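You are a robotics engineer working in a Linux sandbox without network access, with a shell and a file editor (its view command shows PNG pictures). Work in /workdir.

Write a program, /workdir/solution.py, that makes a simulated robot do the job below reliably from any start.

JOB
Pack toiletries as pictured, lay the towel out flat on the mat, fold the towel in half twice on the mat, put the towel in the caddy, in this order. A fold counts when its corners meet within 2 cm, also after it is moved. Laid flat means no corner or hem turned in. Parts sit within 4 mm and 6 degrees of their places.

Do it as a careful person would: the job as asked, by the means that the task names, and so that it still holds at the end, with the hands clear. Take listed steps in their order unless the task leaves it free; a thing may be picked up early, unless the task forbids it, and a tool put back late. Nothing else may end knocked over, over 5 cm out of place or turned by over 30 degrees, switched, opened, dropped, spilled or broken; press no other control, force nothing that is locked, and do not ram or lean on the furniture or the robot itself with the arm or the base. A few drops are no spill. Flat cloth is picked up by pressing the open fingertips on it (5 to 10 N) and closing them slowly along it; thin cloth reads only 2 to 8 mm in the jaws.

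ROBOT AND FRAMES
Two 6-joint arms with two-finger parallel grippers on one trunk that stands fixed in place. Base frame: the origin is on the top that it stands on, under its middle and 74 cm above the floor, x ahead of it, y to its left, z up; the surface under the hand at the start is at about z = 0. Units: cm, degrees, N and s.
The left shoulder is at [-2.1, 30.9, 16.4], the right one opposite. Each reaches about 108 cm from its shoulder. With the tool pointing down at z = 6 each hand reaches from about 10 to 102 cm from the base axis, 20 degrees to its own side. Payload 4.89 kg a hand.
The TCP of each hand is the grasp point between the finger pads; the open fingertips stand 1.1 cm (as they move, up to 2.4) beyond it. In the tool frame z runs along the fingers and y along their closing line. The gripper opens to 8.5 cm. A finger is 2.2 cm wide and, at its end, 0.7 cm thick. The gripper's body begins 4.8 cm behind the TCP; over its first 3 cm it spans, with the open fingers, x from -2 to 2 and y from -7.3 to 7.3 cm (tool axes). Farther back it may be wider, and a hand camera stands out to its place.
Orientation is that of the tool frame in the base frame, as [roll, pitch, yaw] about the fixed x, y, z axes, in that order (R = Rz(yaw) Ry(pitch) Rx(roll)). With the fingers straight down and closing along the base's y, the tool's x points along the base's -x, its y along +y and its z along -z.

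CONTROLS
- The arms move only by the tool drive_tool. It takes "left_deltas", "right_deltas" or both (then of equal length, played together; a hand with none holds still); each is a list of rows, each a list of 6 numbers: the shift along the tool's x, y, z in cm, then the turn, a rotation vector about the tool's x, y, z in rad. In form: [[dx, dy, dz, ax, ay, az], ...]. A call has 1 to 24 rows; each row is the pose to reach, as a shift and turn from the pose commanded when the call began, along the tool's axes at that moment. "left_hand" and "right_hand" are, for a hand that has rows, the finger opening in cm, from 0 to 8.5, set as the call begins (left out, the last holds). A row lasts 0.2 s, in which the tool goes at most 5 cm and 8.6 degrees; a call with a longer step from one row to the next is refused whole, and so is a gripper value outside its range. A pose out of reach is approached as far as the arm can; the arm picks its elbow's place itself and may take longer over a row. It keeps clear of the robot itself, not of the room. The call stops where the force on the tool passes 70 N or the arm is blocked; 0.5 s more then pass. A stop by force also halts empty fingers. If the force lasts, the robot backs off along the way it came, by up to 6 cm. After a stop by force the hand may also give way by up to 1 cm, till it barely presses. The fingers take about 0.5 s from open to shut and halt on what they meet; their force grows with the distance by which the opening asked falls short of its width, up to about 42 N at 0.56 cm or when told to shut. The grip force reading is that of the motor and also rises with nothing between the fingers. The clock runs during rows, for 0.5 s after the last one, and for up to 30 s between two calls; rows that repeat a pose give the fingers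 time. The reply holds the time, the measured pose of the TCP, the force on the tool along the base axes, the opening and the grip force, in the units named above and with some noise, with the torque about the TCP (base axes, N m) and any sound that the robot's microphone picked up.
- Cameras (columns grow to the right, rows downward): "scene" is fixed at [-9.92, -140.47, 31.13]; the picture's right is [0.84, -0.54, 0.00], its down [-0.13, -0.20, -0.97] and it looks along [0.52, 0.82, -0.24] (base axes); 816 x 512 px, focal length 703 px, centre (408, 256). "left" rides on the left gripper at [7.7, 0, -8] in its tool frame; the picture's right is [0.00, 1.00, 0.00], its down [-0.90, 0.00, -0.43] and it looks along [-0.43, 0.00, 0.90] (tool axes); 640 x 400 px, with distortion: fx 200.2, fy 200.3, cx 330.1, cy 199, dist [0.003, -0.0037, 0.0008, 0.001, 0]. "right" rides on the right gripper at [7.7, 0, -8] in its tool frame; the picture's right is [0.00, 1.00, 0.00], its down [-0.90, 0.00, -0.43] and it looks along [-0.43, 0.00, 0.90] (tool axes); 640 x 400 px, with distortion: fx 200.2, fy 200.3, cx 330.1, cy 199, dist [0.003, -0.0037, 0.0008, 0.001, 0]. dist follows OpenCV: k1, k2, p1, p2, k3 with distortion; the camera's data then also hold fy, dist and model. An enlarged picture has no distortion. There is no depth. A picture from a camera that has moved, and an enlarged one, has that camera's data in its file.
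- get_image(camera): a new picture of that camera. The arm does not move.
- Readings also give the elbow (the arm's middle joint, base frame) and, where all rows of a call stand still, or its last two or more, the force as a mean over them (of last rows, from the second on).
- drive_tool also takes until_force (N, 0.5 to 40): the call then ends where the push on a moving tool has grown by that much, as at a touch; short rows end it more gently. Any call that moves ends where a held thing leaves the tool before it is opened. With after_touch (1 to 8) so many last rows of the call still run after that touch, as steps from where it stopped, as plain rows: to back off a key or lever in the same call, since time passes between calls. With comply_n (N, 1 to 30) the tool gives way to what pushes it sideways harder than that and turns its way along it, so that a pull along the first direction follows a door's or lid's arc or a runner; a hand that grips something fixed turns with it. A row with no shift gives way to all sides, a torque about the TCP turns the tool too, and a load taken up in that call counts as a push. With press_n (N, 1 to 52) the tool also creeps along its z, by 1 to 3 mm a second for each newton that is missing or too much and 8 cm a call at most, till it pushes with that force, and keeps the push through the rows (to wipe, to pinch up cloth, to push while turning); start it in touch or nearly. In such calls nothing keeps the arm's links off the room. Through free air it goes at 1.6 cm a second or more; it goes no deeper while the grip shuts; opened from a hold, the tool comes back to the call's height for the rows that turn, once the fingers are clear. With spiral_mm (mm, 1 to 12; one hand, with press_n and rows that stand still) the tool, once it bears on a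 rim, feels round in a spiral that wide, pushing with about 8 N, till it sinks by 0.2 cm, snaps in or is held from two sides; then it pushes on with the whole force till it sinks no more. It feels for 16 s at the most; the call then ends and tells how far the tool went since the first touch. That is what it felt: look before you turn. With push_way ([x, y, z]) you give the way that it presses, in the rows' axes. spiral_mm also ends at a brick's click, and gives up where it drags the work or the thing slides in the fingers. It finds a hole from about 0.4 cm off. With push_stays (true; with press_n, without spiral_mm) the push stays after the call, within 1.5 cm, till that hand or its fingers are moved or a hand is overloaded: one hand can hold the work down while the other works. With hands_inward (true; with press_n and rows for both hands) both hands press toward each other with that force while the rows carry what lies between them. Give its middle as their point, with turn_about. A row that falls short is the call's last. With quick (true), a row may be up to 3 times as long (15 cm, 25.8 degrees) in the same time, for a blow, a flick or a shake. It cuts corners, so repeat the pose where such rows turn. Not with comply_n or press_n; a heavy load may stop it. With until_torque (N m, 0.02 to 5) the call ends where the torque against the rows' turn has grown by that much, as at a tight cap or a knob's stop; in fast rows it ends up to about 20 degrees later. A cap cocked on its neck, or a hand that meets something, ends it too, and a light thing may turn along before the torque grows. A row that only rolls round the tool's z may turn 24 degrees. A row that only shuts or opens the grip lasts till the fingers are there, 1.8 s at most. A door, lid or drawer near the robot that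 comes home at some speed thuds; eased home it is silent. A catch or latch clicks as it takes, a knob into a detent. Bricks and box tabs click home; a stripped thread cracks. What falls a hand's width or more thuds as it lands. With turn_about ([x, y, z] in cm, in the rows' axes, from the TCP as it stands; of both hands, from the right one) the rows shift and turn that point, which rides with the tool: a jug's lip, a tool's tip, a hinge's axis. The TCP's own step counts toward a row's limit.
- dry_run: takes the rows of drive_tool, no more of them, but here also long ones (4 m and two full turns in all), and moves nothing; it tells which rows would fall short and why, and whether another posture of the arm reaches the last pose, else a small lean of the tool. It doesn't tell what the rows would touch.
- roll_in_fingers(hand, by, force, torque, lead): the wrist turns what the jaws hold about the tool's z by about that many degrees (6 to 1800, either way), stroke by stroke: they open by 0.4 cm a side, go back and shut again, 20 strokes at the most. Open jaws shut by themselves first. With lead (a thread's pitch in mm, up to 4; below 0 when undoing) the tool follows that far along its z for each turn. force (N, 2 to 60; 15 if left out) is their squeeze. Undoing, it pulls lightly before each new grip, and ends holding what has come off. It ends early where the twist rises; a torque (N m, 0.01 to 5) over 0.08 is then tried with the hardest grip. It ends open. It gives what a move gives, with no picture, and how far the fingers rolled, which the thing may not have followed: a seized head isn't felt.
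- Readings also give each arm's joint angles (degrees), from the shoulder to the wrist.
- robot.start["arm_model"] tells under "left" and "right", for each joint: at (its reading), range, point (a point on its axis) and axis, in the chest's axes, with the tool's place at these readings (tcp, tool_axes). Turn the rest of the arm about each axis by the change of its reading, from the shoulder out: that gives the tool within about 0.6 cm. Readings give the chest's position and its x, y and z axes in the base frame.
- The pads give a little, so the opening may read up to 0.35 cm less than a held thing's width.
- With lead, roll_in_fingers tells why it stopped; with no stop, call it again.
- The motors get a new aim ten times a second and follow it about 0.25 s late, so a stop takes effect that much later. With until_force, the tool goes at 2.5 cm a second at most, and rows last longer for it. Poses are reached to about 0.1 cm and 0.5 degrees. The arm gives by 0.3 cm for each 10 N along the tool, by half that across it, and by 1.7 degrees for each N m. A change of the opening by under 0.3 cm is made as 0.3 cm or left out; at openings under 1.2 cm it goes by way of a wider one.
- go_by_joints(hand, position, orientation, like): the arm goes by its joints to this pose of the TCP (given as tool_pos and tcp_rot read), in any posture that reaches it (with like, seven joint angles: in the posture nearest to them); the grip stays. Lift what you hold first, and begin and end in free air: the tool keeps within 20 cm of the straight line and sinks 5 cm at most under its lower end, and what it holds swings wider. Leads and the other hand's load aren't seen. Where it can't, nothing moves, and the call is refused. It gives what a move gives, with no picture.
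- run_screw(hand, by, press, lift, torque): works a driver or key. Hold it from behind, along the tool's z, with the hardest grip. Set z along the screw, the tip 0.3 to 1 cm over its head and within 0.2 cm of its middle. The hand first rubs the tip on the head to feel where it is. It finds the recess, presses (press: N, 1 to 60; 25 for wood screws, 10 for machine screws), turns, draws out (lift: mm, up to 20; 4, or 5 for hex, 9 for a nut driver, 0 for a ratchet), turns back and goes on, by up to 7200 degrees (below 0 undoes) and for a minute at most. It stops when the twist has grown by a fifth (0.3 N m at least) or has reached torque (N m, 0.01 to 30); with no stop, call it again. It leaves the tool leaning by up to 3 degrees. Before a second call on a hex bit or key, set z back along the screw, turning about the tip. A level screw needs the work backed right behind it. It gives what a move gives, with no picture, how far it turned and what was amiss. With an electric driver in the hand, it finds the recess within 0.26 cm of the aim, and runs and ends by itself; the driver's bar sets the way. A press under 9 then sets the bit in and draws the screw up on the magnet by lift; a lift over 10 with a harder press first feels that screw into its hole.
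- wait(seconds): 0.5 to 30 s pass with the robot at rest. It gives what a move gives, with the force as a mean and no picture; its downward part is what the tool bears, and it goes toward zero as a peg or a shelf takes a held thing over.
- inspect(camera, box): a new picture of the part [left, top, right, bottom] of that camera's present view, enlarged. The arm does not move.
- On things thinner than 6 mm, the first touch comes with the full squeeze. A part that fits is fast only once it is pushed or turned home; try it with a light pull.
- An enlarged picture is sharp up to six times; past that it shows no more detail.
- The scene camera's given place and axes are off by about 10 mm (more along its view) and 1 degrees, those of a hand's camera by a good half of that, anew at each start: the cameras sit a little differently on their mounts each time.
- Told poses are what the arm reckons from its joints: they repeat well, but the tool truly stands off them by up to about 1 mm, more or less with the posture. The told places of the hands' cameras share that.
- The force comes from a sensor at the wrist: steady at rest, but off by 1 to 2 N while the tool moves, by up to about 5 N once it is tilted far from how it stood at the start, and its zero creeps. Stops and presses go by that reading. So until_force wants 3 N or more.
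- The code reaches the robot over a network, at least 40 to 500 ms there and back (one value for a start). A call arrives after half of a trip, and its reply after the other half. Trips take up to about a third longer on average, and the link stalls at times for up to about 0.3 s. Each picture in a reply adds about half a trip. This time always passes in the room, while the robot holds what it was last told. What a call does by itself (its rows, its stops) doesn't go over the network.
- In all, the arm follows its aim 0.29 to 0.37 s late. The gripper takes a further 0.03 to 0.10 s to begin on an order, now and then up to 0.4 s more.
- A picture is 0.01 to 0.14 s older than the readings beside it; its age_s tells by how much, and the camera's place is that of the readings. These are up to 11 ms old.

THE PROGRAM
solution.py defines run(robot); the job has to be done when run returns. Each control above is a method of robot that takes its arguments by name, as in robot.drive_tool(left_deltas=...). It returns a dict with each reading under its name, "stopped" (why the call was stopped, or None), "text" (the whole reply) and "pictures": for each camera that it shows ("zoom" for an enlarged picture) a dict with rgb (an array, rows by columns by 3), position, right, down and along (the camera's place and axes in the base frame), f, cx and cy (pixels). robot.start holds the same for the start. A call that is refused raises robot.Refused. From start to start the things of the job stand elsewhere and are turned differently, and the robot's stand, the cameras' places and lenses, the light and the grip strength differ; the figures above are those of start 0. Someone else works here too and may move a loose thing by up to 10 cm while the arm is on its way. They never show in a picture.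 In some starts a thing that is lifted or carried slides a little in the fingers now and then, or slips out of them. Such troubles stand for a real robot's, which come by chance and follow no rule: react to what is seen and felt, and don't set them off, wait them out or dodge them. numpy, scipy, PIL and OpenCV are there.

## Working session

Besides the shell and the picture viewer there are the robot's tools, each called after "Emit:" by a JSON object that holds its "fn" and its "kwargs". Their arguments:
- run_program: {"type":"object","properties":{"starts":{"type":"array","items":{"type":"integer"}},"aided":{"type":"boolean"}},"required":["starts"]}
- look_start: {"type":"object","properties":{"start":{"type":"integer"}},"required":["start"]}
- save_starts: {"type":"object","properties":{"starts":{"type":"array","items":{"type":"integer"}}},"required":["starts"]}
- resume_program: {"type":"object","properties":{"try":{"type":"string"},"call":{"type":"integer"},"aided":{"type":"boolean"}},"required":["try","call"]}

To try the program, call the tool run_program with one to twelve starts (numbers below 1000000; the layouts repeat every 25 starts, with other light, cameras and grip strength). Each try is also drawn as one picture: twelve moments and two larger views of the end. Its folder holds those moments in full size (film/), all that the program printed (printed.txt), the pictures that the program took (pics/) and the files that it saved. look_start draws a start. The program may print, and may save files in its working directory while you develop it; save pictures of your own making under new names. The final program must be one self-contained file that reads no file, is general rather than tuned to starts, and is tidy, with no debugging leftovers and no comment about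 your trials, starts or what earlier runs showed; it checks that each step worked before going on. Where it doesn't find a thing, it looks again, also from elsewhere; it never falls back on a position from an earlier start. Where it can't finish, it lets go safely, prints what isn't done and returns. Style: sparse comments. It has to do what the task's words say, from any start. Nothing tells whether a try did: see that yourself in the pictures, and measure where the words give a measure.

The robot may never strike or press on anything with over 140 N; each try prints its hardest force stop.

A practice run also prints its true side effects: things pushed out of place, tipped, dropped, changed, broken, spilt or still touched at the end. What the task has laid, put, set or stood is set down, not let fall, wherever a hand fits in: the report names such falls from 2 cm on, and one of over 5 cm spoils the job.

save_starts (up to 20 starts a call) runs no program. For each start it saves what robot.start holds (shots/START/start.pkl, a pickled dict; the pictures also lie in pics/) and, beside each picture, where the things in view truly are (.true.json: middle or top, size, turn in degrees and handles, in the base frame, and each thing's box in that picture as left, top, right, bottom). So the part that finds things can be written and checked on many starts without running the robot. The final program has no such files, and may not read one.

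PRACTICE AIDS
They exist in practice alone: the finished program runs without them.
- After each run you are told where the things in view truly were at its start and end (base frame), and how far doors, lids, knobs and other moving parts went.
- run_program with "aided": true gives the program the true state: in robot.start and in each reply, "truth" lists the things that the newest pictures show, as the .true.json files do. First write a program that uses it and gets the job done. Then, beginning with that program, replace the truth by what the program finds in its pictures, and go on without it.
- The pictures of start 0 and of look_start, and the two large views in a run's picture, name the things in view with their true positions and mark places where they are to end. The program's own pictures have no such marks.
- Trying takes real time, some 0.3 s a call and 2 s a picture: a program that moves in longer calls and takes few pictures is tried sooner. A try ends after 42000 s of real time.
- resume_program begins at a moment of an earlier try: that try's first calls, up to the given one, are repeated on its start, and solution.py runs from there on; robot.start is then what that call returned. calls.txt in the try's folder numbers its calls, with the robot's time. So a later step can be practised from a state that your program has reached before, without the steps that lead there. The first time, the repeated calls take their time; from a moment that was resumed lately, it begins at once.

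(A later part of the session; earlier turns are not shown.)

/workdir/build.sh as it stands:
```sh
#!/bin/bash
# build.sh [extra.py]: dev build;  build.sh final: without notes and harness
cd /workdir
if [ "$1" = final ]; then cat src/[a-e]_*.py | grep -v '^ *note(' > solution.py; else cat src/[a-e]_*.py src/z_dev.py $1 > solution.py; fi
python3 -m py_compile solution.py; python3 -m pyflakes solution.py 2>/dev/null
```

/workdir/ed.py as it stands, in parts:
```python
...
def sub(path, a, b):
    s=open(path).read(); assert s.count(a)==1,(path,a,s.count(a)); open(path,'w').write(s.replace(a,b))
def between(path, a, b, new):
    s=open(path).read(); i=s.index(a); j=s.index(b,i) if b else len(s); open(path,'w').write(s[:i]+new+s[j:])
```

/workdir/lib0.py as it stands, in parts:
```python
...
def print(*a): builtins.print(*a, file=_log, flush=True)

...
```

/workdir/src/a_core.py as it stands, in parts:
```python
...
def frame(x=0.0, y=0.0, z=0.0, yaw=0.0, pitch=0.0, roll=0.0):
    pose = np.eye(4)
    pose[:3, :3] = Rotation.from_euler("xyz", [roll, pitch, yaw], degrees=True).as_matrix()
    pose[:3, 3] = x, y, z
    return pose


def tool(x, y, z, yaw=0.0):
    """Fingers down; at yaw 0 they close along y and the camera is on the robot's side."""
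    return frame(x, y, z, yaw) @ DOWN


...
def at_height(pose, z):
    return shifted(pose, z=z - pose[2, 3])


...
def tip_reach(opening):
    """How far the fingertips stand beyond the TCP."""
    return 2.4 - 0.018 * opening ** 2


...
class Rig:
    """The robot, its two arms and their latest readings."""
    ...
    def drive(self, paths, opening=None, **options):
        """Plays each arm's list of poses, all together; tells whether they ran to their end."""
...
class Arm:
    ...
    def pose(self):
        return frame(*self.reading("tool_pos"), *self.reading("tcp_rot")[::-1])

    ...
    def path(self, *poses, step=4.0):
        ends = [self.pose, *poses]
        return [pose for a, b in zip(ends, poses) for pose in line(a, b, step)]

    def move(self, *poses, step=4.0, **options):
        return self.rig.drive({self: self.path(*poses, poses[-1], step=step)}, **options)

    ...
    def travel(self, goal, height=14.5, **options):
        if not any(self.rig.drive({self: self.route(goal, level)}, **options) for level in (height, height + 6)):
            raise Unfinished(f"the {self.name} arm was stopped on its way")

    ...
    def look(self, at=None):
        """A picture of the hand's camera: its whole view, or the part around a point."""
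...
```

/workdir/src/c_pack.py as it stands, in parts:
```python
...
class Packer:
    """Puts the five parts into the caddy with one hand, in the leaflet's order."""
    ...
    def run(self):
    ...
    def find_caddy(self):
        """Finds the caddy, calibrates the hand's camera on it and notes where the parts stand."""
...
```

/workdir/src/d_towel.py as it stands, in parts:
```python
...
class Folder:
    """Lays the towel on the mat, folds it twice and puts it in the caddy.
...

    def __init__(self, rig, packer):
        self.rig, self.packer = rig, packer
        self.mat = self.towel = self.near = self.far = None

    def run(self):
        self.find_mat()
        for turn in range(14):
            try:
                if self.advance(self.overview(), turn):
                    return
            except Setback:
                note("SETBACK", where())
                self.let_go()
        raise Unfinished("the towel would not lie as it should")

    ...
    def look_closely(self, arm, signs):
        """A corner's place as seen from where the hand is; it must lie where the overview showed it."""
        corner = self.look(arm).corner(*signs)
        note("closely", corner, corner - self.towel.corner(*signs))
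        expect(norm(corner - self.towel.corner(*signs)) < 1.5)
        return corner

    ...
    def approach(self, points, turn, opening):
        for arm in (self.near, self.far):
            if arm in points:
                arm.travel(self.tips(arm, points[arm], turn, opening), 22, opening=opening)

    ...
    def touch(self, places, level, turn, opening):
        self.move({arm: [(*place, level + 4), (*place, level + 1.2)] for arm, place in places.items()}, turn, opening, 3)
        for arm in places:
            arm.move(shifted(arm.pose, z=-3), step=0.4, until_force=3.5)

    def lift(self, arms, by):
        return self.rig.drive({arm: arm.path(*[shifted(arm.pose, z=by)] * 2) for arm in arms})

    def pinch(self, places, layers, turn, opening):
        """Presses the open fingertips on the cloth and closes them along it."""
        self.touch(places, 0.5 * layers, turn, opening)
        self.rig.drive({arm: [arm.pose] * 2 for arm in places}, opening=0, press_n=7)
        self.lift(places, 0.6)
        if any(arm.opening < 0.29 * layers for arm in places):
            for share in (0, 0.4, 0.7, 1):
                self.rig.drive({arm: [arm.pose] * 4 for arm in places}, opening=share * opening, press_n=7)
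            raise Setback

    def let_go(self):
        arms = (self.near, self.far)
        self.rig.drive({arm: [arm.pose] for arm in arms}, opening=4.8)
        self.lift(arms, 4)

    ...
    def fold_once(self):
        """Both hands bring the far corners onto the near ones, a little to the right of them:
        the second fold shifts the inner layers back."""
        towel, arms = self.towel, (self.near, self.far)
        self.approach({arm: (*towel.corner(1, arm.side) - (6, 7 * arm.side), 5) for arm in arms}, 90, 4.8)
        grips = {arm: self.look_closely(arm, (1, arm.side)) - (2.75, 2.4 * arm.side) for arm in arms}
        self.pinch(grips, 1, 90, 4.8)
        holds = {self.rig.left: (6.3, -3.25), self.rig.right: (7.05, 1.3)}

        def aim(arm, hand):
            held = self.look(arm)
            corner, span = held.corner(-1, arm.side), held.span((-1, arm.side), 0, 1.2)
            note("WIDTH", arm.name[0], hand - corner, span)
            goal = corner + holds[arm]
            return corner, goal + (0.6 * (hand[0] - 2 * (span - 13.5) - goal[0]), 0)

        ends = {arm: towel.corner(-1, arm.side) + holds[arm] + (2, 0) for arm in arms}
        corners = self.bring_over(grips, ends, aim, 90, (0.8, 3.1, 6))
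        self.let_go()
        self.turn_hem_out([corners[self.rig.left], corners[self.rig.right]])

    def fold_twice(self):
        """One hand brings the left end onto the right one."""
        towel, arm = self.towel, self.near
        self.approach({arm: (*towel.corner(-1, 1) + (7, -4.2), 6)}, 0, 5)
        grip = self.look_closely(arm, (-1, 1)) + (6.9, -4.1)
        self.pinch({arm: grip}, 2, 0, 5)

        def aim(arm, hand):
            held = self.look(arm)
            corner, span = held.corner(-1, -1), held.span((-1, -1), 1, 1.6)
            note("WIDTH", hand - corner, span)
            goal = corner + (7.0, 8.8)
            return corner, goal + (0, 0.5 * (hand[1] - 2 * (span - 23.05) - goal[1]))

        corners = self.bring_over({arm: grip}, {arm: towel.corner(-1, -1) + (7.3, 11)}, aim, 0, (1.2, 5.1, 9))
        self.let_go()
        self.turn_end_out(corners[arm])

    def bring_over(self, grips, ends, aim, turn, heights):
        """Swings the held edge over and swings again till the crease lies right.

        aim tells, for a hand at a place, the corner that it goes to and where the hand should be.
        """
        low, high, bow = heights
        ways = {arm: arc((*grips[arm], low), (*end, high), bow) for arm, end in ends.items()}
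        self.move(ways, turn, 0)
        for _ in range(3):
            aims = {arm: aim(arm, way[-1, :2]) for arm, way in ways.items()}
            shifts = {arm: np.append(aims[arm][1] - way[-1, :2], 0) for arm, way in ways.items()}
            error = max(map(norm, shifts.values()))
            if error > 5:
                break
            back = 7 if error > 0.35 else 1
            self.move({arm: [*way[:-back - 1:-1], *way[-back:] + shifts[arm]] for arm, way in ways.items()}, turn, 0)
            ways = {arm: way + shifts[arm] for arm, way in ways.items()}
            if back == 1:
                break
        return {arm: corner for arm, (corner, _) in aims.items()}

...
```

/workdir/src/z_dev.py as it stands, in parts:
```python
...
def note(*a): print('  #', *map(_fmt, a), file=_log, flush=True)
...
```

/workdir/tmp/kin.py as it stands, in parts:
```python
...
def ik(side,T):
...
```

```bash
cd /workdir && cat s2.py tmp/f2.py tmp/f3.py ed.py mkstate.py tmp/go.py tmp/x7.py; head -c 600 tmp/ids.py; cat rl.sh lg.sh; ls
```

```text
# s2.py RUN: offsets (c0)(c2)(c3) from c1 in the towel's own axes (x toward fold-1 crease, y toward fold-2 crease)
import sys,glob,re,ast,numpy as np
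f=lambda v:'(%.1f %.1f)'%tuple(v[:2])
def rot(e,a): a=np.radians(a); return e[:,:2]@np.array([[np.cos(a),-np.sin(a)],[np.sin(a),np.cos(a)]])
for d in sorted(glob.glob('runs/%s_*'%sys.argv[1]),key=lambda s:int(s.split('start')[1].split('_')[0])):
    out=[d.split('start')[1]+':']; prev=None; c=None; cad=None
    for l in open(d+'/log.txt'):
        m=re.match(r'(\d+) ',l)
        if m: n=m.group(1)
        if l.startswith('      = towel'): c=np.array(ast.literal_eval(l[l.index('[['):l.index(']]')+2])); top=l[l.index(']]')+2:].split()[0]
        if l.startswith('      = caddy ['): cad=ast.literal_eval(l[l.index('['):l.index(']')+1])
        s=None
        if c is not None:
            if '# STAGE once' in l: s=f'once {f(c[3]-c[0])}{f(c[2]-c[1])}'
            m=re.search('# STAGE (twice|stowed)',l)
            if m:
                e=rot(c-c[1],dict(twice=0,stowed=-90)[m.group(1)])
                s=('twice' if 'twice' in l else 'END')+f' {f(e[0])}{f(e[2])}{f(e[3])} ={max(np.linalg.norm((a-b)[:2]) for a in c for b in c):.1f} t{top}'
                if 'stowed' in l: s+=' c1'+f(c[1]-cad)
        elif re.search('STAGE (once|twice|stowed)',l): s=l.split()[2]
        if '# STAGE flat' in l: out.append('f')
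        if s and s!=prev: out.append(f'@{n} '+s); prev=s
        elif s: out.append('.')
        if re.search(r'^\d+ pinch',l) and "'press_n'" in l: out.append('p'+re.search(r' o=(\S+)',l).group(1))
        if 'STAGE scooped' in l: out.append('s'+l.split()[3])
        if 'SETBACK' in l: out.append(f'SB@{n}:'+l.split()[2].split(':')[0])
        if 'UNFINISHED' in l or 'Error' in l: out.append(l.strip()[:70])
        if 'STOP' in l and 'touch' not in l: out.append(f'STOP@{n}')
        if 'out of reach' in l: out.append(f'REACH@{n}')
        if '# TAG' in l: out.append(l.split('TAG')[1].strip())
    print(*out)
import sys,glob,re,ast,numpy as np
for d in sorted(glob.glob('runs/%s_*'%sys.argv[1])):
    L=open(d+'/log.txt').read().split('\n'); i=max([k for k,l in enumerate(L) if 'STAGE once' in l]+[0]); j=[k for k,l in enumerate(L) if 'STAGE twice' in l]
    if not j: continue
    out=[d.split('start')[1]]; c=None; who=''; seq=[]
    for l in L[i:j[0]]:
        if l.startswith('      = towel'): c=np.array(ast.literal_eval(l[l.index('[['):l.index(']]')+2])); seq.append((who,c))
        if re.match(r'\d+ ',l): who=l.split()[1]
        if 'WIDTH' in l: out.append('W%.1f/%.2f'%(float(re.findall(r'-?[\d.]+',l)[1]),float(l.split()[-1]))); held=c
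    f=lambda c:'[c0 %.1f,%.1f c3 %.1f,%.1f c1 %.1f]'%(c[0,1]-c[1,1],c[0,2],c[3,1]-c[1,1],c[3,2],c[1,1]-held[1,1])
    rel=[c for w,c in seq if w in('lift','let_go')][-1]
    print(*out,'held',f(held),'rel',f(rel),'end',f(c), L[j[0]-1].split('] [')[1])
import sys,glob,re,ast,numpy as np
for d in sorted(glob.glob('runs/%s_*'%sys.argv[1])):
    L=open(d+'/log.txt').read().split('\n'); i=max([k for k,l in enumerate(L) if 'STAGE once' in l]+[0])
    if not i: continue
    out=[d.split('start')[1]]; who=''
    P=lambda l:np.array(ast.literal_eval(l[l.index('[['):l.index(']]')+2]))
    c0=[P(l) for l in L[:i] if l.startswith('      = towel')][-1]
    for l in L[i:]:
        if re.match(r'\d+ ',l):
            who=l.split()[1]
            if who=='let_go': break
            g=lambda k:re.search(' '+k+r'=(\[.*?\]|\S+)',l).group(1)
            if who=='touch': t=float(g('t')); p=np.array(eval(g('p')))
            if who=='pinch': out.append('%s at%s dt%.1f'%(l.split()[2],(p-c0[0]*(1,1,0)).round(1),float(g('t'))-t))
            if who in('pinch','lift','bring_over'): out.append(g('o')+'/'+g('g')[:2])
        if l.startswith('      = towel') and who=='pinch': c=P(l)-c0; out.append('d0%s d3%s'%(c[0].round(1),c[3].round(1)))
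        if 'WIDTH' in l: break
    print(*out)
A,V,P,T,R=['/workdir/src/'+n+'.py' for n in ('a_core','b_vision','c_pack','d_towel','e_run')]
def sub(path, a, b):
    s=open(path).read(); assert s.count(a)==1,(path,a,s.count(a)); open(path,'w').write(s.replace(a,b))
def between(path, a, b, new):
    s=open(path).read(); i=s.index(a); j=s.index(b,i) if b else len(s); open(path,'w').write(s[:i]+new+s[j:])
# mkstate.py RUN_startN:CALL .. -> tmp/state.py with resumed(robot) giving a ready Folder
import sys,glob,pickle,re,numpy as np
exec(open('/workdir/tmp/off.py').read()); S={}
for a in sys.argv[1:]:
    t,n=a.split(':'); d='runs/'+t; rig=Rig(Fake); log=open(d+'/log.txt').read()
    for arm in (rig.left,rig.right):
        for f in sorted(glob.glob(f'{d}/w*_{arm.name[0]}.pkl'))[-1:]: load(f,arm)
    num=lambda pat:[float(x) for x in (re.findall(pat,log) or ['0'])[-1].split()]
    time=float([t for k,t in re.findall(r'\n(\d+) \S+ . t=(\S+)',log) if int(k)<=int(n)][-1])
    S[time]=[[(a.mount.round(5).tolist(),None if a.cast is None else a.cast.tolist()) for a in (rig.left,rig.right)],num(r"# calibrated [^ ]+ .(.*?)]"),num(r"# left calibrated [^ ]+ .(.*?)]")]
open('tmp/state.py','w').write(f'''
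def resumed(robot):
    S = {S}
    arms, caddy, mat = S[min(S, key=lambda t: abs(t - robot.start['time_s']))]
    rig = Rig(robot)
    for arm, (m, c) in zip((rig.left, rig.right), arms): arm.mount, arm.cast = np.array(m), c and np.float32(c)
    p = Packer(rig.right); p.caddy = nearest_turn(frame(*caddy), 0)
    f = Folder(rig, p); f.mat = frame(*mat)
    f.near, f.far = (rig.left, rig.right) if f.mat[1, 3] > 2 else (rig.right, rig.left)
    f.find_mat = lambda: None
    return f
def TW(): return np.array(SPY.all['towel']['own_corners'])
''')
def dev_run(robot):
    f = resumed(robot); note('time', robot.start['time_s'], f.mat)
    try: f.run()
    except Unfinished as e: note('UNFINISHED', e)
def dev_run(robot):
    note('start', start_id(robot))
    rig = Rig(robot)
    rig.drive({arm: arm.path(tool(*arm.pose[:2, 3], 38)) for arm in (rig.left, rig.right)})
    rig.left.travel(tool(36, 55, 40))
    p = Packer(rig.right); p.find_caddy()
    try: Folder(rig, p).run()
    except Unfinished as e: note('material UNFINISHED', e)

_IDS = {3: [58.83, -36.65, 33.85, 53.53, 16.82, 34.38], 75: [20.66, -92.88, 26.61, 47.45, -0.98, 28.99], 23: [64.99, -41.84, 32.33, 64.53, 18.35, 26.0], 8: [20.8, -91.77, 28.44, 47.44, -2.14, 28.2], 5: [50.55, -32.16, 32.12, 58.16, 15.77, 24.13], 17: [40.41, -51.33, 33.22, 46.6, -9.15, 32.61], 26: [20.73, -91.96, 28.63, 56.05, -1.96, 32.38], 27: [33.87, -50.11, 30.91, 38.36, -6.12, 28.23], 21: [20.8, -91.68, 33.03, 62.56, -2.01, 25.12], 9: [20.81, -91.7, 26.53, 47.39, -2.93, 25.06], 2: [20.64, -92.74, 24.34, 46.68, -8.65, 30.7], 11: [58.68, -32.64, 23.96, 52.32, 20.37, 34.28], 25: [20.71, -92#!/bin/bash
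cd /workdir; for d in $(ls -d runs/* | tail -${1:-1}); do echo $d; grep -E "REL|STOP|Error|Setback|out of reach" $d/log.txt | grep -v touch | sed 's/  # REL //' | cut -c1-230; done
#!/bin/bash
# lg.sh RUN FROM TO : compact log between call numbers
awk -v a=$2 -v b=$3 '/^[0-9]+ /{n=$1} /^w[0-9]+/{n=substr($1,2,3)+0} n>=a&&n<=b' runs/$1/log.txt | sed -E "s/\[.head pan[^]]*\].\]//; s/'(right|left)_hand'/h/; s/'until_force'/uf/; s/'press_n'/pn/; s/stopped in row//; s/ +/ /g; s/, /,/g; s/-?180\.0,-?0\.[01],//; s/-?179\.[89],-?0\.[01],//" | cut -c1-${4:-200}
__pycache__
build.sh
crop.py
ed.py
ends.py
exp1.py
f1.py
f2.py
last.sh
lg.sh
lib0.py
mkstate.py
mont.py
pics
rl.sh
runs
s2.py
see.py
shots
sm.sh
solution.py
src
st.py
start0
sv.sh
tab.py
tab2.py
tmp
tr.py
tv.py
two.sh
xb.sh
```

```bash
cd /workdir && cp -r src tmp/src_094 && python3 tmp/f3.py 094; python3 tmp/f3.py 077; python3 tmp/f2.py 094;  python3 tmp/f2.py 077; python3 s2.py 094
```

```text
38 r at[ 7.  -4.2  3. ] dt2.4 0.86/28 d0[ 1.9  0.5 -0.1] d3[ 1.5  1.7 -0.4] 0.86/28 0.86/28
39 r at[ 6.8 -4.5  3. ] dt2.2 0.8/30 d0[ 1.5 -0.2 -0.1] d3[1.9 1.2 0.7] 0.8/29 0.76/29
40 r at[ 7.1 -4.1  3. ] dt2.4 0.92/23 d0[ 1.4  0.1 -0.1] d3[1.6 1.3 0. ] 0.88/23 0.88/23
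41 l at[ 7.1 -4.2  3. ] dt2.3 0.76/28 d0[3.3 0.2 1.5] d3[3.  1.7 1.4] 0.76/28 0.76/27
42 r at[ 7.1 -4.1  3. ] dt6.0 0.8/5. d0[ 0.7 -0.6  0.1] d3[ 3.7  0.8 -0.2] 0.7/3. 0.45/26
43 l at[ 7.  -4.1  2.9] dt2.4 0.83/33 d0[ 1.9  0.6 -0.1] d3[ 1.8  1.7 -0.5] 0.83/32 0.83/33
44 l at[ 7.4 -3.8  3. ] dt2.8 0.96/20 d0[ 0.7 -1.5  0.1] d3[1.8 0.8 0.6] 0.84/18 0.8/17
45 r at[ 7.  -4.2  3. ] dt2.9 1.08/19 d0[1.9 0.7 0.5] d3[1.9 1.5 0.3] 1.04/19 1.04/19
46 r at[ 6.9 -4.1  3. ] dt2.8 1.16/18 d0[ 1.1 -0.3 -0.1] d3[1.9 1.1 0.5] 1.01/15 0.91/13
48 l at[ 7.  -4.2  2.9] dt2.2 1.12/24 d0[ 1.9  0.6 -0.1] d3[ 1.5  1.5 -0.4] 1.08/23 1.08/23
52 r at[ 7.  -4.2  3. ] dt2.6 1.16/19 d0[1.9 0.7 0.1] d3[ 1.6  1.5 -0.2] 1.13/19 1.13/19
54 l at[ 6.8 -4.7  3. ] dt2.2 0.87/26 d0[ 2.4 -0.5  1.7] d3[2.4 1.  1.2] 0.84/25 0.75/23
30 l at[ 7.  -4.2  3.1] dt5.9 0.59/15 d0[ 1.1 -0.1  0.2] d3[1.7 1.2 0.8] 0.43/39
31 r at[ 7.1 -4.3  3. ] dt3.0 0.93/44 d0[ 1.5 -0.3  0.8] d3[2.3 1.1 1.3] 0.89/41 0.81/37
32 l at[ 7.  -4.3  3. ] dt2.2 0.77/39 d0[ 1.9  0.1 -0.1] d3[ 2.1  1.3 -0.6] 0.77/39 0.77/38
33 r at[ 7.3 -3.8  3. ] dt2.1 0.84/41 d0[ 0.1 -2.8  0.1] d3[ 1.3  0.9 -0.6] 0.76/39 0.73/37
34 r at[ 7.  -4.2  3. ] dt2.7 0.8/35 d0[ 1.2 -0.3 -0.1] d3[2.1 1.3 1. ] 0.76/35 0.76/35
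35 r at[ 6.8 -4.3  3. ] dt3.0 0.84/42 d0[ 1.2 -0.3 -0.1] d3[1.6 1.2 0.3] 0.79/41 0.76/40
36 l at[ 7.  -4.2  2.9] dt2.7 0.85/23 d0[3.4 0.1 1.8] d3[2.8 1.1 1.6] 0.81/22 0.81/22
37 l at[ 6.9 -4.3  3. ] dt2.6 0.84/26 d0[ 2.4  0.2 -0.1] d3[ 2.   1.2 -0.5] 0.84/26 0.84/27
44 l at[ 7.2 -4.   3. ] dt2.4 0.64/16 d0[ 0.3 -1.4  0. ] d3[2.9 1.1 1. ] 0.56/14
47 l at[ 7.  -4.3  3. ] dt2.4 0.79/44 d0[1.9 0.5 0.4] d3[2.3 1.4 0.1] 0.76/43 0.76/42
49 r at[ 7.  -4.2  2.9] dt2.9 0.99/23 d0[1.8 0.8 0.2] d3[2.2 1.4 0.2] 0.92/22 0.88/21
54 l at[ 6.5 -5.1  3. ] dt2.4 0.72/24 d0[ 3.5 -0.4  2.2] d3[3.1 0.6 3.7] 0.67/23 0.67/23
38 W9.1/23.06 held [c0 11.8,2.9 c3 11.4,5.3 c1 0.0] rel [c0 -0.6,2.1 c3 -0.9,1.5 c1 0.0] end [c0 -0.6,2.1 c3 -0.9,1.5 c1 0.0] 22.18 20.37
39 W9.2/22.75 held [c0 12.2,3.8 c3 12.6,5.9 c1 0.0] rel [c0 10.5,3.0 c3 9.0,5.8 c1 0.0] end [c0 0.5,2.7 c3 -0.6,1.8 c1 0.0] 22.28 20.71
40 W9.1/23.01 held [c0 12.0,3.6 c3 12.0,5.6 c1 0.0] rel [c0 9.9,3.2 c3 7.4,5.8 c1 0.0] end [c0 0.0,2.5 c3 -0.8,1.6 c1 0.0] 21.12 20.29
41 W9.5/23.09 W9.1/23.07 held [c0 12.3,4.0 c3 12.1,6.2 c1 0.0] rel [c0 0.1,2.4 c3 -0.8,1.8 c1 0.0] end [c0 0.1,2.4 c3 -0.8,1.8 c1 0.0] 22.48 20.23
42 W9.4/26.56 W5.5/24.36 W5.9/24.28 held [c0 21.1,3.7 c3 9.4,2.7 c1 0.0] rel [c0 21.1,3.6 c3 8.5,2.2 c1 0.0] end [c0 16.4,3.6 c3 -2.8,2.6 c1 -4.5] 25.42 19.24
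43 W8.9/23.26 W8.7/23.26 held [c0 11.4,3.1 c3 11.6,5.2 c1 0.0] rel [c0 -0.4,2.2 c3 -1.4,1.5 c1 0.0] end [c0 -0.4,2.2 c3 -1.4,1.5 c1 0.0] 22.28 20.51
44 W10.0/23.72 W8.6/23.30 held [c0 8.7,4.5 c3 10.5,4.9 c1 0.0] rel [c0 8.9,3.0 c3 9.2,3.8 c1 0.0] end [c0 0.4,2.3 c3 -2.0,1.9 c1 0.0] 23.38 20.58
45 W9.2/23.05 held [c0 12.7,3.5 c3 12.3,5.4 c1 0.0] rel [c0 10.9,3.3 c3 7.8,6.0 c1 0.0] end [c0 0.5,2.2 c3 -0.2,1.6 c1 0.0] 21.46 20.99
46 W9.3/23.05 W9.0/22.96 held [c0 12.0,3.4 c3 12.3,5.8 c1 0.0] rel [c0 0.6,2.2 c3 -0.4,1.6 c1 0.0] end [c0 0.6,2.2 c3 -0.4,1.6 c1 0.0] 21.37 21.33
48 W9.2/23.38 W8.6/23.28 held [c0 11.7,3.5 c3 11.3,5.3 c1 0.0] rel [c0 -0.7,2.1 c3 -1.3,1.5 c1 0.0] end [c0 -0.7,2.1 c3 -1.3,1.5 c1 0.0] 21.51 20.35
52 W8.9/22.76 W9.2/22.97 held [c0 12.8,3.3 c3 12.5,5.3 c1 0.0] rel [c0 10.4,3.4 c3 7.5,5.7 c1 0.0] end [c0 0.6,2.2 c3 -0.2,1.6 c1 0.0] 21.24 20.81
54 W9.4/23.74 W8.4/23.73 W7.9/23.39 held [c0 10.6,4.0 c3 10.5,6.1 c1 0.0] rel [c0 -1.7,1.9 c3 -2.5,1.1 c1 0.0] end [c0 -1.7,1.9 c3 -2.5,1.1 c1 0.0] 21.22 21.29
31 W9.4/23.13 W9.0/23.00 held [c0 12.3,4.0 c3 12.5,6.3 c1 0.0] rel [c0 10.2,3.1 c3 9.0,6.0 c1 0.0] end [c0 0.5,2.5 c3 -0.7,1.5 c1 0.0] 21.61 21.12
32 W9.1/23.32 W8.6/23.18 held [c0 10.8,3.4 c3 11.1,6.1 c1 0.0] rel [c0 9.1,3.1 c3 7.1,5.9 c1 0.0] end [c0 -0.7,2.2 c3 -1.5,1.5 c1 0.0] 21.52 21.06
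33 W9.8/22.97 W9.3/22.99 held [c0 8.7,4.1 c3 12.1,4.5 c1 0.0] rel [c0 3.7,2.4 c3 -0.7,2.1 c1 0.0] end [c0 2.6,2.5 c3 -0.7,2.0 c1 0.0] 19.71 20.1 
34 W9.1/22.99 held [c0 12.0,3.8 c3 12.4,6.3 c1 0.0] rel [c0 10.1,3.1 c3 8.3,6.1 c1 0.0] end [c0 0.2,2.5 c3 -0.7,1.6 c1 0.0] 21.49 20.61
35 W9.2/23.07 held [c0 11.9,3.2 c3 12.5,5.8 c1 0.0] rel [c0 10.3,3.0 c3 8.9,5.9 c1 0.0] end [c0 0.3,2.1 c3 -0.6,1.6 c1 0.0] 21.52 20.61
36 W9.2/23.33 W8.6/23.18 held [c0 11.7,4.0 c3 11.6,6.4 c1 0.0] rel [c0 -0.3,2.2 c3 -1.4,1.4 c1 0.0] end [c0 -0.3,2.2 c3 -1.4,1.4 c1 0.0] 21.4  20.74
37 W9.4/23.41 W8.6/23.18 held [c0 10.7,2.8 c3 11.1,5.4 c1 0.0] rel [c0 9.0,3.0 c3 7.1,5.9 c1 0.0] end [c0 -0.5,2.2 c3 -1.5,1.4 c1 0.0] 21.02 20.48
47 W8.8/23.37 W8.5/23.44 held [c0 12.1,3.8 c3 12.2,5.6 c1 0.0] rel [c0 -0.2,2.1 c3 -1.4,1.5 c1 0.0] end [c0 -0.2,2.1 c3 -1.4,1.5 c1 0.0] 21.59 21.41
49 W8.6/22.85 W9.0/23.16 held [c0 12.4,3.4 c3 11.9,5.5 c1 0.0] rel [c0 10.9,3.1 c3 9.4,5.2 c1 0.0] end [c0 -0.2,2.4 c3 -1.6,1.3 c1 0.0] 21.99 20.83
54 W9.8/24.16 W8.2/23.73 W7.8/23.74 held [c0 10.0,5.0 c3 9.2,8.5 c1 0.0] rel [c0 -1.6,2.1 c3 -2.0,1.5 c1 0.0] end [c0 -1.6,2.1 c3 -2.0,1.5 c1 0.0] 21.38 20.68
38: f f p0.55 p0.39 @158 once (-0.7 -2.2)(0.5 -1.2) p0.86 @175 twice (0.5 -0.6)(0.5 -1.3)(0.8 -0.9) =1.4 t3.1 @203 END (0.4 -0.7)(0.5 -1.5)(0.9 -0.9) =1.6 t3.7 c1(-14.0 5.6)
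39: SB@95:pick f f p0.4 p0.44 @164 once (-0.5 -1.3)(-0.2 -0.5) p0.8 @181 twice (-0.2 0.5)(-0.2 -0.4)(0.1 -0.6) =1.1 t3.5 @209 END (-0.4 0.4)(-0.1 -0.6)(0.2 -0.2) =1.0 t4.0 c1(-14.3 5.9)
40: f f p0.44 p0.51 @159 once (-0.3 -1.4)(0.0 -0.9) p0.92 @176 twice (0.0 0.0)(0.0 -0.9)(0.5 -0.8) =0.9 t3.4 @210 END (-0.2 -0.1)(0.1 -1.0)(0.5 -0.7) =1.0 t3.7 c1(-14.6 6.7)
41: f f p0.46 p0.34 @157 once (-0.5 -1.9)(0.4 -0.7) p0.76 @176 twice (0.4 0.1)(0.3 -0.7)(0.6 -0.8) =1.0 t3.1 @204 END (0.3 -0.5)(0.1 -0.6)(0.6 -0.9) =1.1 t3.8 c1(-13.9 6.6)
42: f f p0.45 p0.48 @160 once (0.1 -1.1)(0.0 -0.3) p0.8 @181 twice (12.1 16.4)(0.0 -0.3)(1.4 -2.8) =22.0 t5.6 # UNFINISHED the corners of the second fold don't meet
43: SB@53:pick f f p0.4 p0.43 @162 once (-0.3 -1.8)(0.4 -0.8) p0.83 @181 twice (0.1 -0.4)(0.3 -0.9)(0.7 -1.4) =1.6 t3.2 @209 END (-0.2 -0.5)(0.2 -0.9)(0.5 -1.1) =1.2 t3.6 c1(-13.5 6.1)
44: f f p0.44 p0.6 @162 once (0.0 -1.3)(-0.1 -0.8) p0.96 @181 twice (0.3 0.4)(-0.1 -0.8)(1.2 -2.0) =2.6 t3.6 REACH@186 REACH@187 # UNFINISHED the right arm was stopped on its way REACH@188
45: f f p0.47 p0.47 @157 once (-0.4 -1.4)(-0.3 -0.8) p1.08 @174 twice (-0.2 0.5)(-0.2 -0.8)(0.2 -0.2) =1.3 t3.5 @209 END (-0.5 0.6)(-0.2 -0.9)(0.1 -0.1) =1.5 t3.8 c1(-14.0 7.6)
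46: f f p0.47 p0.65 @152 once (-0.3 -1.2)(-0.5 -0.6) p1.16 @171 twice (0.0 0.6)(-0.5 -0.6)(0.3 -0.4) =1.3 t3.6 @198 END (-0.6 1.5)(-0.4 -0.6)(0.2 0.3) =2.1 t4.0 c1(-15.0 5.9)
48: f f p0.44 p0.64 @161 once (-0.7 -1.7)(0.2 -1.0) p1.12 @180 twice (0.4 -0.7)(0.1 -1.0)(0.3 -1.3) =1.3 t3.2 @208 END (0.3 -1.1)(-0.0 -1.2)(0.4 -1.0) =1.2 t3.6 c1(-13.8 6.9)
52: SB@22:pack STOP@93 SB@93:carry f f p0.55 p0.67 @177 once (-0.3 -1.6)(0.2 -0.7) p1.16 @196 twice (0.2 0.6)(0.2 -0.8)(0.7 -0.2) =1.4 t3.3 @223 END (0.0 0.2)(0.1 -1.1)(0.7 -0.5) =1.3 t3.8 c1(-14.0 5.5)
54: SB@94:pick f f p0.52 p0.61 @166 once (-0.7 -1.6)(0.3 -1.1) p0.87 @187 twice (0.5 -1.7)(0.2 -1.1)(0.3 -2.5) =2.5 t3.3 @214 END (0.1 -2.5)(-0.0 -1.3)(0.2 -2.7) =2.7 t3.8 c1(-12.3 7.3)
```

```bash
cd /workdir && for d in runs/094_* runs/077_*; do echo -n "${d##*start}: "; awk '/STAGE once/{exit} /^[0-9]+ pinch/{f=1} f&&/^[0-9]+ (pinch|lift|bring_over)/{match($0,/ o=[^ ]+ g=[^ ]+/); printf "%s%s%s ", substr($2,1,1),$3, substr($0,RSTART+3,RLENGTH-3); n++; if(n>=6) exit}' $d/log.txt | sed 's/ g=/\//g'; echo; done; sed -n 1,60p tmp/kin.py
```

```text
38: pl0.55/21.1 pr0.39/28.9 ll0.51/19.4 lr0.39/28.9 bl0.47/18.2 br0.39/28.7 
39: pl0.4/36.4 pr0.44/36.9 ll0.4/37.2 lr0.44/36.6 bl0.4/36.8 br0.4/36.7 
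40: pl0.44/24.9 pr0.51/15.7 ll0.44/24.3 lr0.44/24.5 bl0.44/24.7 br0.44/24.6 
41: pl0.46/29.6 pr0.34/30.2 ll0.46/29.7 lr0.34/29.9 bl0.46/29.6 br0.34/29.7 
42: pl0.45/27.2 pr0.48/26.5 ll0.45/26.4 lr0.48/26.5 bl0.45/27.2 br0.48/27.2 
43: pl0.4/32.9 pr0.43/32.7 ll0.4/32.5 lr0.43/32.5 bl0.4/33.1 br0.43/33.1 
44: pl0.44/22.6 pr0.6/7.3 ll0.44/22.9 lr0.44/22.7 bl0.44/22.9 br0.44/22.7 
45: pl0.47/22.7 pr0.47/22.7 ll0.47/22.9 lr0.43/22.8 bl0.43/22.8 br0.43/22.3 
46: pl0.47/21.1 pr0.65/7.4 ll0.47/21.0 lr0.44/20.0 bl0.44/20.6 br0.44/20.5 
48: pl0.44/24.7 pr0.64/13.1 ll0.44/24.4 lr0.48/24.9 bl0.44/25.1 br0.48/25.3 
52: pl0.55/12.7 pr0.67/11.1 ll0.49/20.8 lr0.49/20.7 bl0.43/20.5 br0.49/20.8 
54: pl0.52/19.7 pr0.61/17.5 ll0.49/18.2 lr0.49/27.4 bl0.49/17.8 br0.49/26.5 
30: pl0.4/39.6 pr0.49/25.0 ll0.4/39.6 lr0.43/24.3 bl0.4/39.8 br0.43/23.7 
31: pl0.41/44.7 pr0.59/8.2 ll0.41/44.8 lr0.55/6.4 bl0.41/44.7 br0.55/5.8 
32: pl0.64/6.7 pr0.38/42.1 ll0.61/5.3 lr0.38/41.8 bl0.61/4.3 br0.38/40.9 
33: pl0.45/26.0 pr0.45/41.4 ll0.45/25.3 lr0.39/40.3 bl0.45/25.3 br0.39/40.7 
34: pl0.42/36.8 pr0.42/36.3 ll0.42/37.2 lr0.42/37.2 bl0.42/36.7 br0.42/36.6 
35: pl0.55/9.1 pr0.6/10.5 ll0.53/8.3 lr0.43/42.6 bl0.53/8.4 br0.43/42.6 
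36: pl0.63/12.0 pr0.63/14.1 ll0.48/26.8 lr0.48/26.4 bl0.44/26.7 br0.44/26.3 
37: pl0.65/16.1 pr0.43/26.9 ll0.48/26.8 lr0.43/26.8 bl0.43/26.6 br0.43/27.3 
44: pl0.48/14.7 pr0.64/10.5 ll0.48/14.2 lr0.48/23.0 bl0.48/14.2 br0.48/22.6 
47: pl0.43/44.7 pr0.4/44.9 ll0.4/44.6 lr0.4/44.9 bl0.4/45.2 br0.4/44.5 
49: pl0.48/24.5 pr0.44/24.4 ll0.44/24.7 lr0.44/24.8 bl0.44/25.1 br0.44/24.6 
54: pl0.49/26.9 pr0.41/27.0 ll0.43/27.5 lr0.41/27.2 bl0.43/27.2 br0.41/27.0 
# offline UR kinematics: ik(side,pose)->(q,capsules); gap(capsA,capsB); room(caps,maty,caddyx)
import numpy as np,sys
exec(open('/workdir/src/a_core.py').read())
def ik(side,T):
    b=np.array([6,42*side,16.38]); z=T[:3,2]; w=T[:3,3]-24.2*z; d=(w-b)[:2]; r=norm(d)
    if r<13: return None
    az=np.arctan2(d[1],d[0])+side*np.arcsin(12.7/r); u=np.array([np.cos(az),np.sin(az),0]); n=-side*np.array([-u[1],u[0],0])
    a5=unit(np.cross(n,z))*side
    w2=w-10*a5; w1=w2-12.7*n; X,Z=(w1-b)@u,(w1-b)[2]; D=np.hypot(X,Z)
    if D>81.6: return None
    el=np.arccos((D*D-42.5**2-39.2**2)/(2*42.5*39.2)); sh=np.arctan2(Z,X)+np.arccos((D*D+42.5**2-39.2**2)/(2*42.5*D))
    e=b+42.5*(np.cos(sh)*u+[0,0,np.sin(sh)])
    j2=90-np.degrees(sh); j3=np.degrees(el); j4=j2+j3+np.degrees(np.arctan2(a5[2],a5@u))
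    j6=np.degrees(np.arctan2(np.cross(a5,-T[:3,0])@z,a5@-T[:3,0]))*-side
    q=np.array([-side*np.degrees(az),j2,j3,j4,np.degrees(np.arccos(n@z)),j6])
    P=lambda *p:apply(T,p)
    caps=dict(base=(b*[1,1,0],b,7),shoulder=(b,b+15*n,6.5),upper=(b+13.8*n,e+13.8*n,5.5),elbow=(e,e+15*n,6.5),fore=(e,w1,4.5),w1=(w1-2*n,w2,4.5),w2=(w2-2*a5,w,4.5),w3=(w-2*z,P(0,0,-9),4.5),fing=(P(0,-4.5,-5.5),P(0,4.5,-5.5),2.3),cam=(P(7.7,-2,-9.5),P(7.7,2,-9.5),3))
    return q,caps
S=np.linspace(0,1,14)[:,None]
pts=lambda c:c[0]+S*(c[1]-c[0])
def gap(A,B):
    return min((round(norm(pts(a)[:,None]-pts(b),axis=2).min()-a[2]-b[2],1),i,j) for i,a in A.items() for j,b in B.items())
def room(A,my,cx=33):
    out=[]
    for k,c in A.items():
        if k in('base','shoulder','fing'):continue
        p=pts(c); box=lambda lo,hi,p=p:norm(np.maximum(np.maximum(np.array(lo)-p,p-hi),0),axis=1).min()-c[2]
        card=apply(inv(frame(55,0,0,0,-54)),p)
        out+=[(p[:,2].min()-c[2],k,'table'),(77-p[:,0].max()-c[2],k,'wall'),(box((0,my-70,-1),(33,my-28,0),card),k,'card'),(box((42,my+32,0),(52,my+55,15)),k,'trap'),(box((cx+11,my-67,0),(cx+14.5,my-62.5,10.4)),k,'bottle')]
    m=min(out); return round(m[0],1),m[1],m[2]
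```

```bash
cd /workdir && cat > tmp/e.py <<'EOF'
from ed import *
between(T,'    def pinch(self, places','    def let_go', '''    def pinch(self, places, turn):
        """Presses the open fingertips on the cloth and closes them along it."""
        self.touch(places, self.towel.level, turn, self.PINCH)
        self.rig.drive({arm: [arm.pose] * 2 for arm in places}, opening=0, press_n=7)
        self.lift(places, 0.6)
        if not self.has_all_layers(places):
            self.give_back(places)

    def has_all_layers(self, arms):
        return all(arm.opening > 0.29 * 2 ** self.towel.folds for arm in arms)

    def give_back(self, arms):
        """Spreads out again what the fingers have bunched up."""
        for share in (0, 0.4, 0.7, 1):
            self.rig.drive({arm: [arm.pose] * 4 for arm in arms}, opening=share * self.PINCH, press_n=7)
        raise Setback

''')
sub(T,'opening=4.8)\n        self.lift(arms, 4)','opening=self.PINCH)\n        self.lift(arms, 4)')
sub(T,'''    def __init__(self, rig, packer):
        self.rig, self.packer = rig, packer''','''    PINCH = 4.8

    def __init__(self, rig, packer):
        self.rig, self.packer = rig, packer''')
sub(T,'for arm in arms}, 90, 4.8)','for arm in arms}, 90, self.PINCH)')
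sub(T,'self.pinch(grips, 1, 90, 4.8)','self.pinch(grips, 90)')
sub(T,'(6.3, -3.25), self.rig.right: (7.05, 1.3)','(6.3, -2.9), self.rig.right: (7.05, 1.6)')
between(T,'        self.approach({arm: (*towel.corner(-1, 1) + (7, -4.2)','        self.let_go()\n        self.turn_end_out','''        self.approach({arm: (*towel.corner(-1, 1) + (7, -4.6), 6)}, 0, self.PINCH)
        grip = self.look_closely(arm, (-1, 1)) + (6.9, -4.6)
        self.pinch({arm: grip}, 0)

        def aim(arm, hand):
            corner = self.look(arm).corner(-1, -1)
            note("WIDTH", hand - corner, 0.)
            return corner, corner + (7.0, 9.6)

        corners = self.bring_over({arm: grip}, {arm: towel.corner(-1, -1) + (7.3, 11.3)}, aim, 0, (1.2, 5.1, 9))
''')
sub(T,'''        self.move(ways, turn, 0)
        for _ in range(3):''','''        self.move(ways, turn, 0)
        if not self.has_all_layers(ways):
            self.move({arm: [*way[::-1], (*grips[arm], low)] for arm, way in ways.items()}, turn, 0)
            self.give_back(ways)
        for _ in range(3):''')
EOF
PYTHONPATH=. python3 tmp/e.py
cat > tmp/x8.py <<'EOF'
def dev_run(robot):
    rig = Rig(robot)
    rig.drive({arm: arm.path(tool(*arm.pose[:2, 3], 38)) for arm in (rig.left, rig.right)})
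    rig.left.travel(tool(36, 55, 40))
    p = Packer(rig.right); p.find_caddy()
    f = Folder(rig, p); f.stow = lambda: True
    try: f.run()
    except Unfinished as e: note('material UNFINISHED', e)
EOF
./build.sh tmp/x8.py
cat > tmp/k1.py <<'EOF'
exec(open('/workdir/tmp/kin.py').read())
def lower_tip(base, x, z, lean, opening=1.5):
    return base @ frame(x, 0, z, 0, lean) @ tool(-opening / 2, 0, tip_reach(opening), 90)
for x in (31,35,39):
  for yaw in (-8,0,8):
    out=[]
    for y in range(14,27,2):
        r=[ik(-1,lower_tip(frame(x,y,0,90+yaw),*a,45,6)) for a in ((3,3),(1,.65))]+[ik(-1,at_height(lower_tip(frame(x,y,0,90+yaw),3,3,45,6),14.5))]
        out.append('/'.join('--' if q is None else '%.0f'%q[0][2] for q in r))
    print(x,yaw,*out)
EOF
python3 tmp/k1.py; grep -h -E "^(18[2-8]) " runs/094_start44/log.txt | cut -c1-330; grep -h "# mat" runs/094_*/log.txt
```

```text
31 -8 53/60/47 47/55/40 40/49/31 31/42/20 19/34/-- --/23/-- --/--/--
31 0 56/63/50 50/57/43 43/52/36 35/45/26 25/37/7 --/27/-- --/11/--
31 8 60/66/54 54/61/48 48/55/41 40/49/32 32/42/20 19/33/-- --/21/--
35 -8 49/56/42 42/51/34 34/44/24 24/36/-- --/27/-- --/10/-- --/--/--
35 0 52/59/46 46/54/39 39/47/30 30/40/17 16/32/-- --/19/-- --/--/--
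35 8 57/63/51 51/57/44 44/52/36 36/45/27 26/37/10 7/27/-- --/11/--
39 -8 43/51/35 36/45/26 26/38/10 9/29/-- --/15/-- --/--/-- --/--/--
39 0 48/55/41 41/49/32 32/42/21 21/34/-- --/24/-- --/--/-- --/--/--
39 8 53/59/46 46/54/39 39/47/30 30/40/18 17/31/-- --/19/-- --/--/--
183 <genexpr> l t=370.7 p=[36.17, 71.99, 32.08] r=[-180.0, 0.1, -180.0] F=[0.4, 0.4, 0.5] o=8.52 g=0.0   
184 <genexpr> r t=375.5 p=[36.6, 13.84, 19.04] r=[-180.0, 0.2, -82.6] F=[-0.1, -0.7, 0.9] o=7.52 g=0.1 {'right_hand': 7.5}  
186 <genexpr> r t=379.4 p=[34.91, 24.9, 15.04] r=[139.9, -4.2, -4.3] F=[-1.9, -1.1, -0.8] o=6.0 g=0.1 {'right_hand': 6.0}  ['right hand out of reach, approached as far as the arm can: row 14 (row 14: joint 3 at its end (1 is at the shoulder); short by 0.8 cm and 5.0 degrees)']
187 <genexpr> r t=380.3 p=[34.93, 24.73, 15.81] r=[140.0, -4.2, -4.4] F=[-2.1, -0.8, -0.7] o=6.0 g=0.0 {'right_hand': 6.0}  ['right hand out of reach, approached as far as the arm can: row 1 (row 1: joint 3 at its end (1 is at the shoulder); short by 1.9 cm and 0.0 degrees)']
188 rise r t=381.3 p=[34.83, 24.61, 16.67] r=[140.3, -4.3, -4.3] F=[-1.7, -1.0, -0.7] o=6.0 g=0.1   ['right hand out of reach, approached as far as the arm can: row 1 (row 1: joint 3 at its end (1 is at the shoulder); short by 0.9 cm and 0.0 degrees)']
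  # mat [ 38.62 -32.77   0.    -0.07]
  # mat [ 38.44 -32.86   0.     0.23]
  # mat [ 38.52 -32.75   0.     0.21]
  # mat [38.57 17.1   0.    0.03]
  # mat [ 38.5  -32.81   0.    -0.12]
  # mat [38.62 17.18  0.   -0.04]
  # mat [38.61 21.95  0.   -0.01]
  # mat [ 38.52 -32.85   0.     0.05]
  # mat [ 38.57 -32.81   0.     0.04]
  # mat [38.54 17.09  0.   -0.06]
  # mat [38.63 -2.73  0.   -0.04]
  # mat [38.62  7.07  0.    0.14]
```

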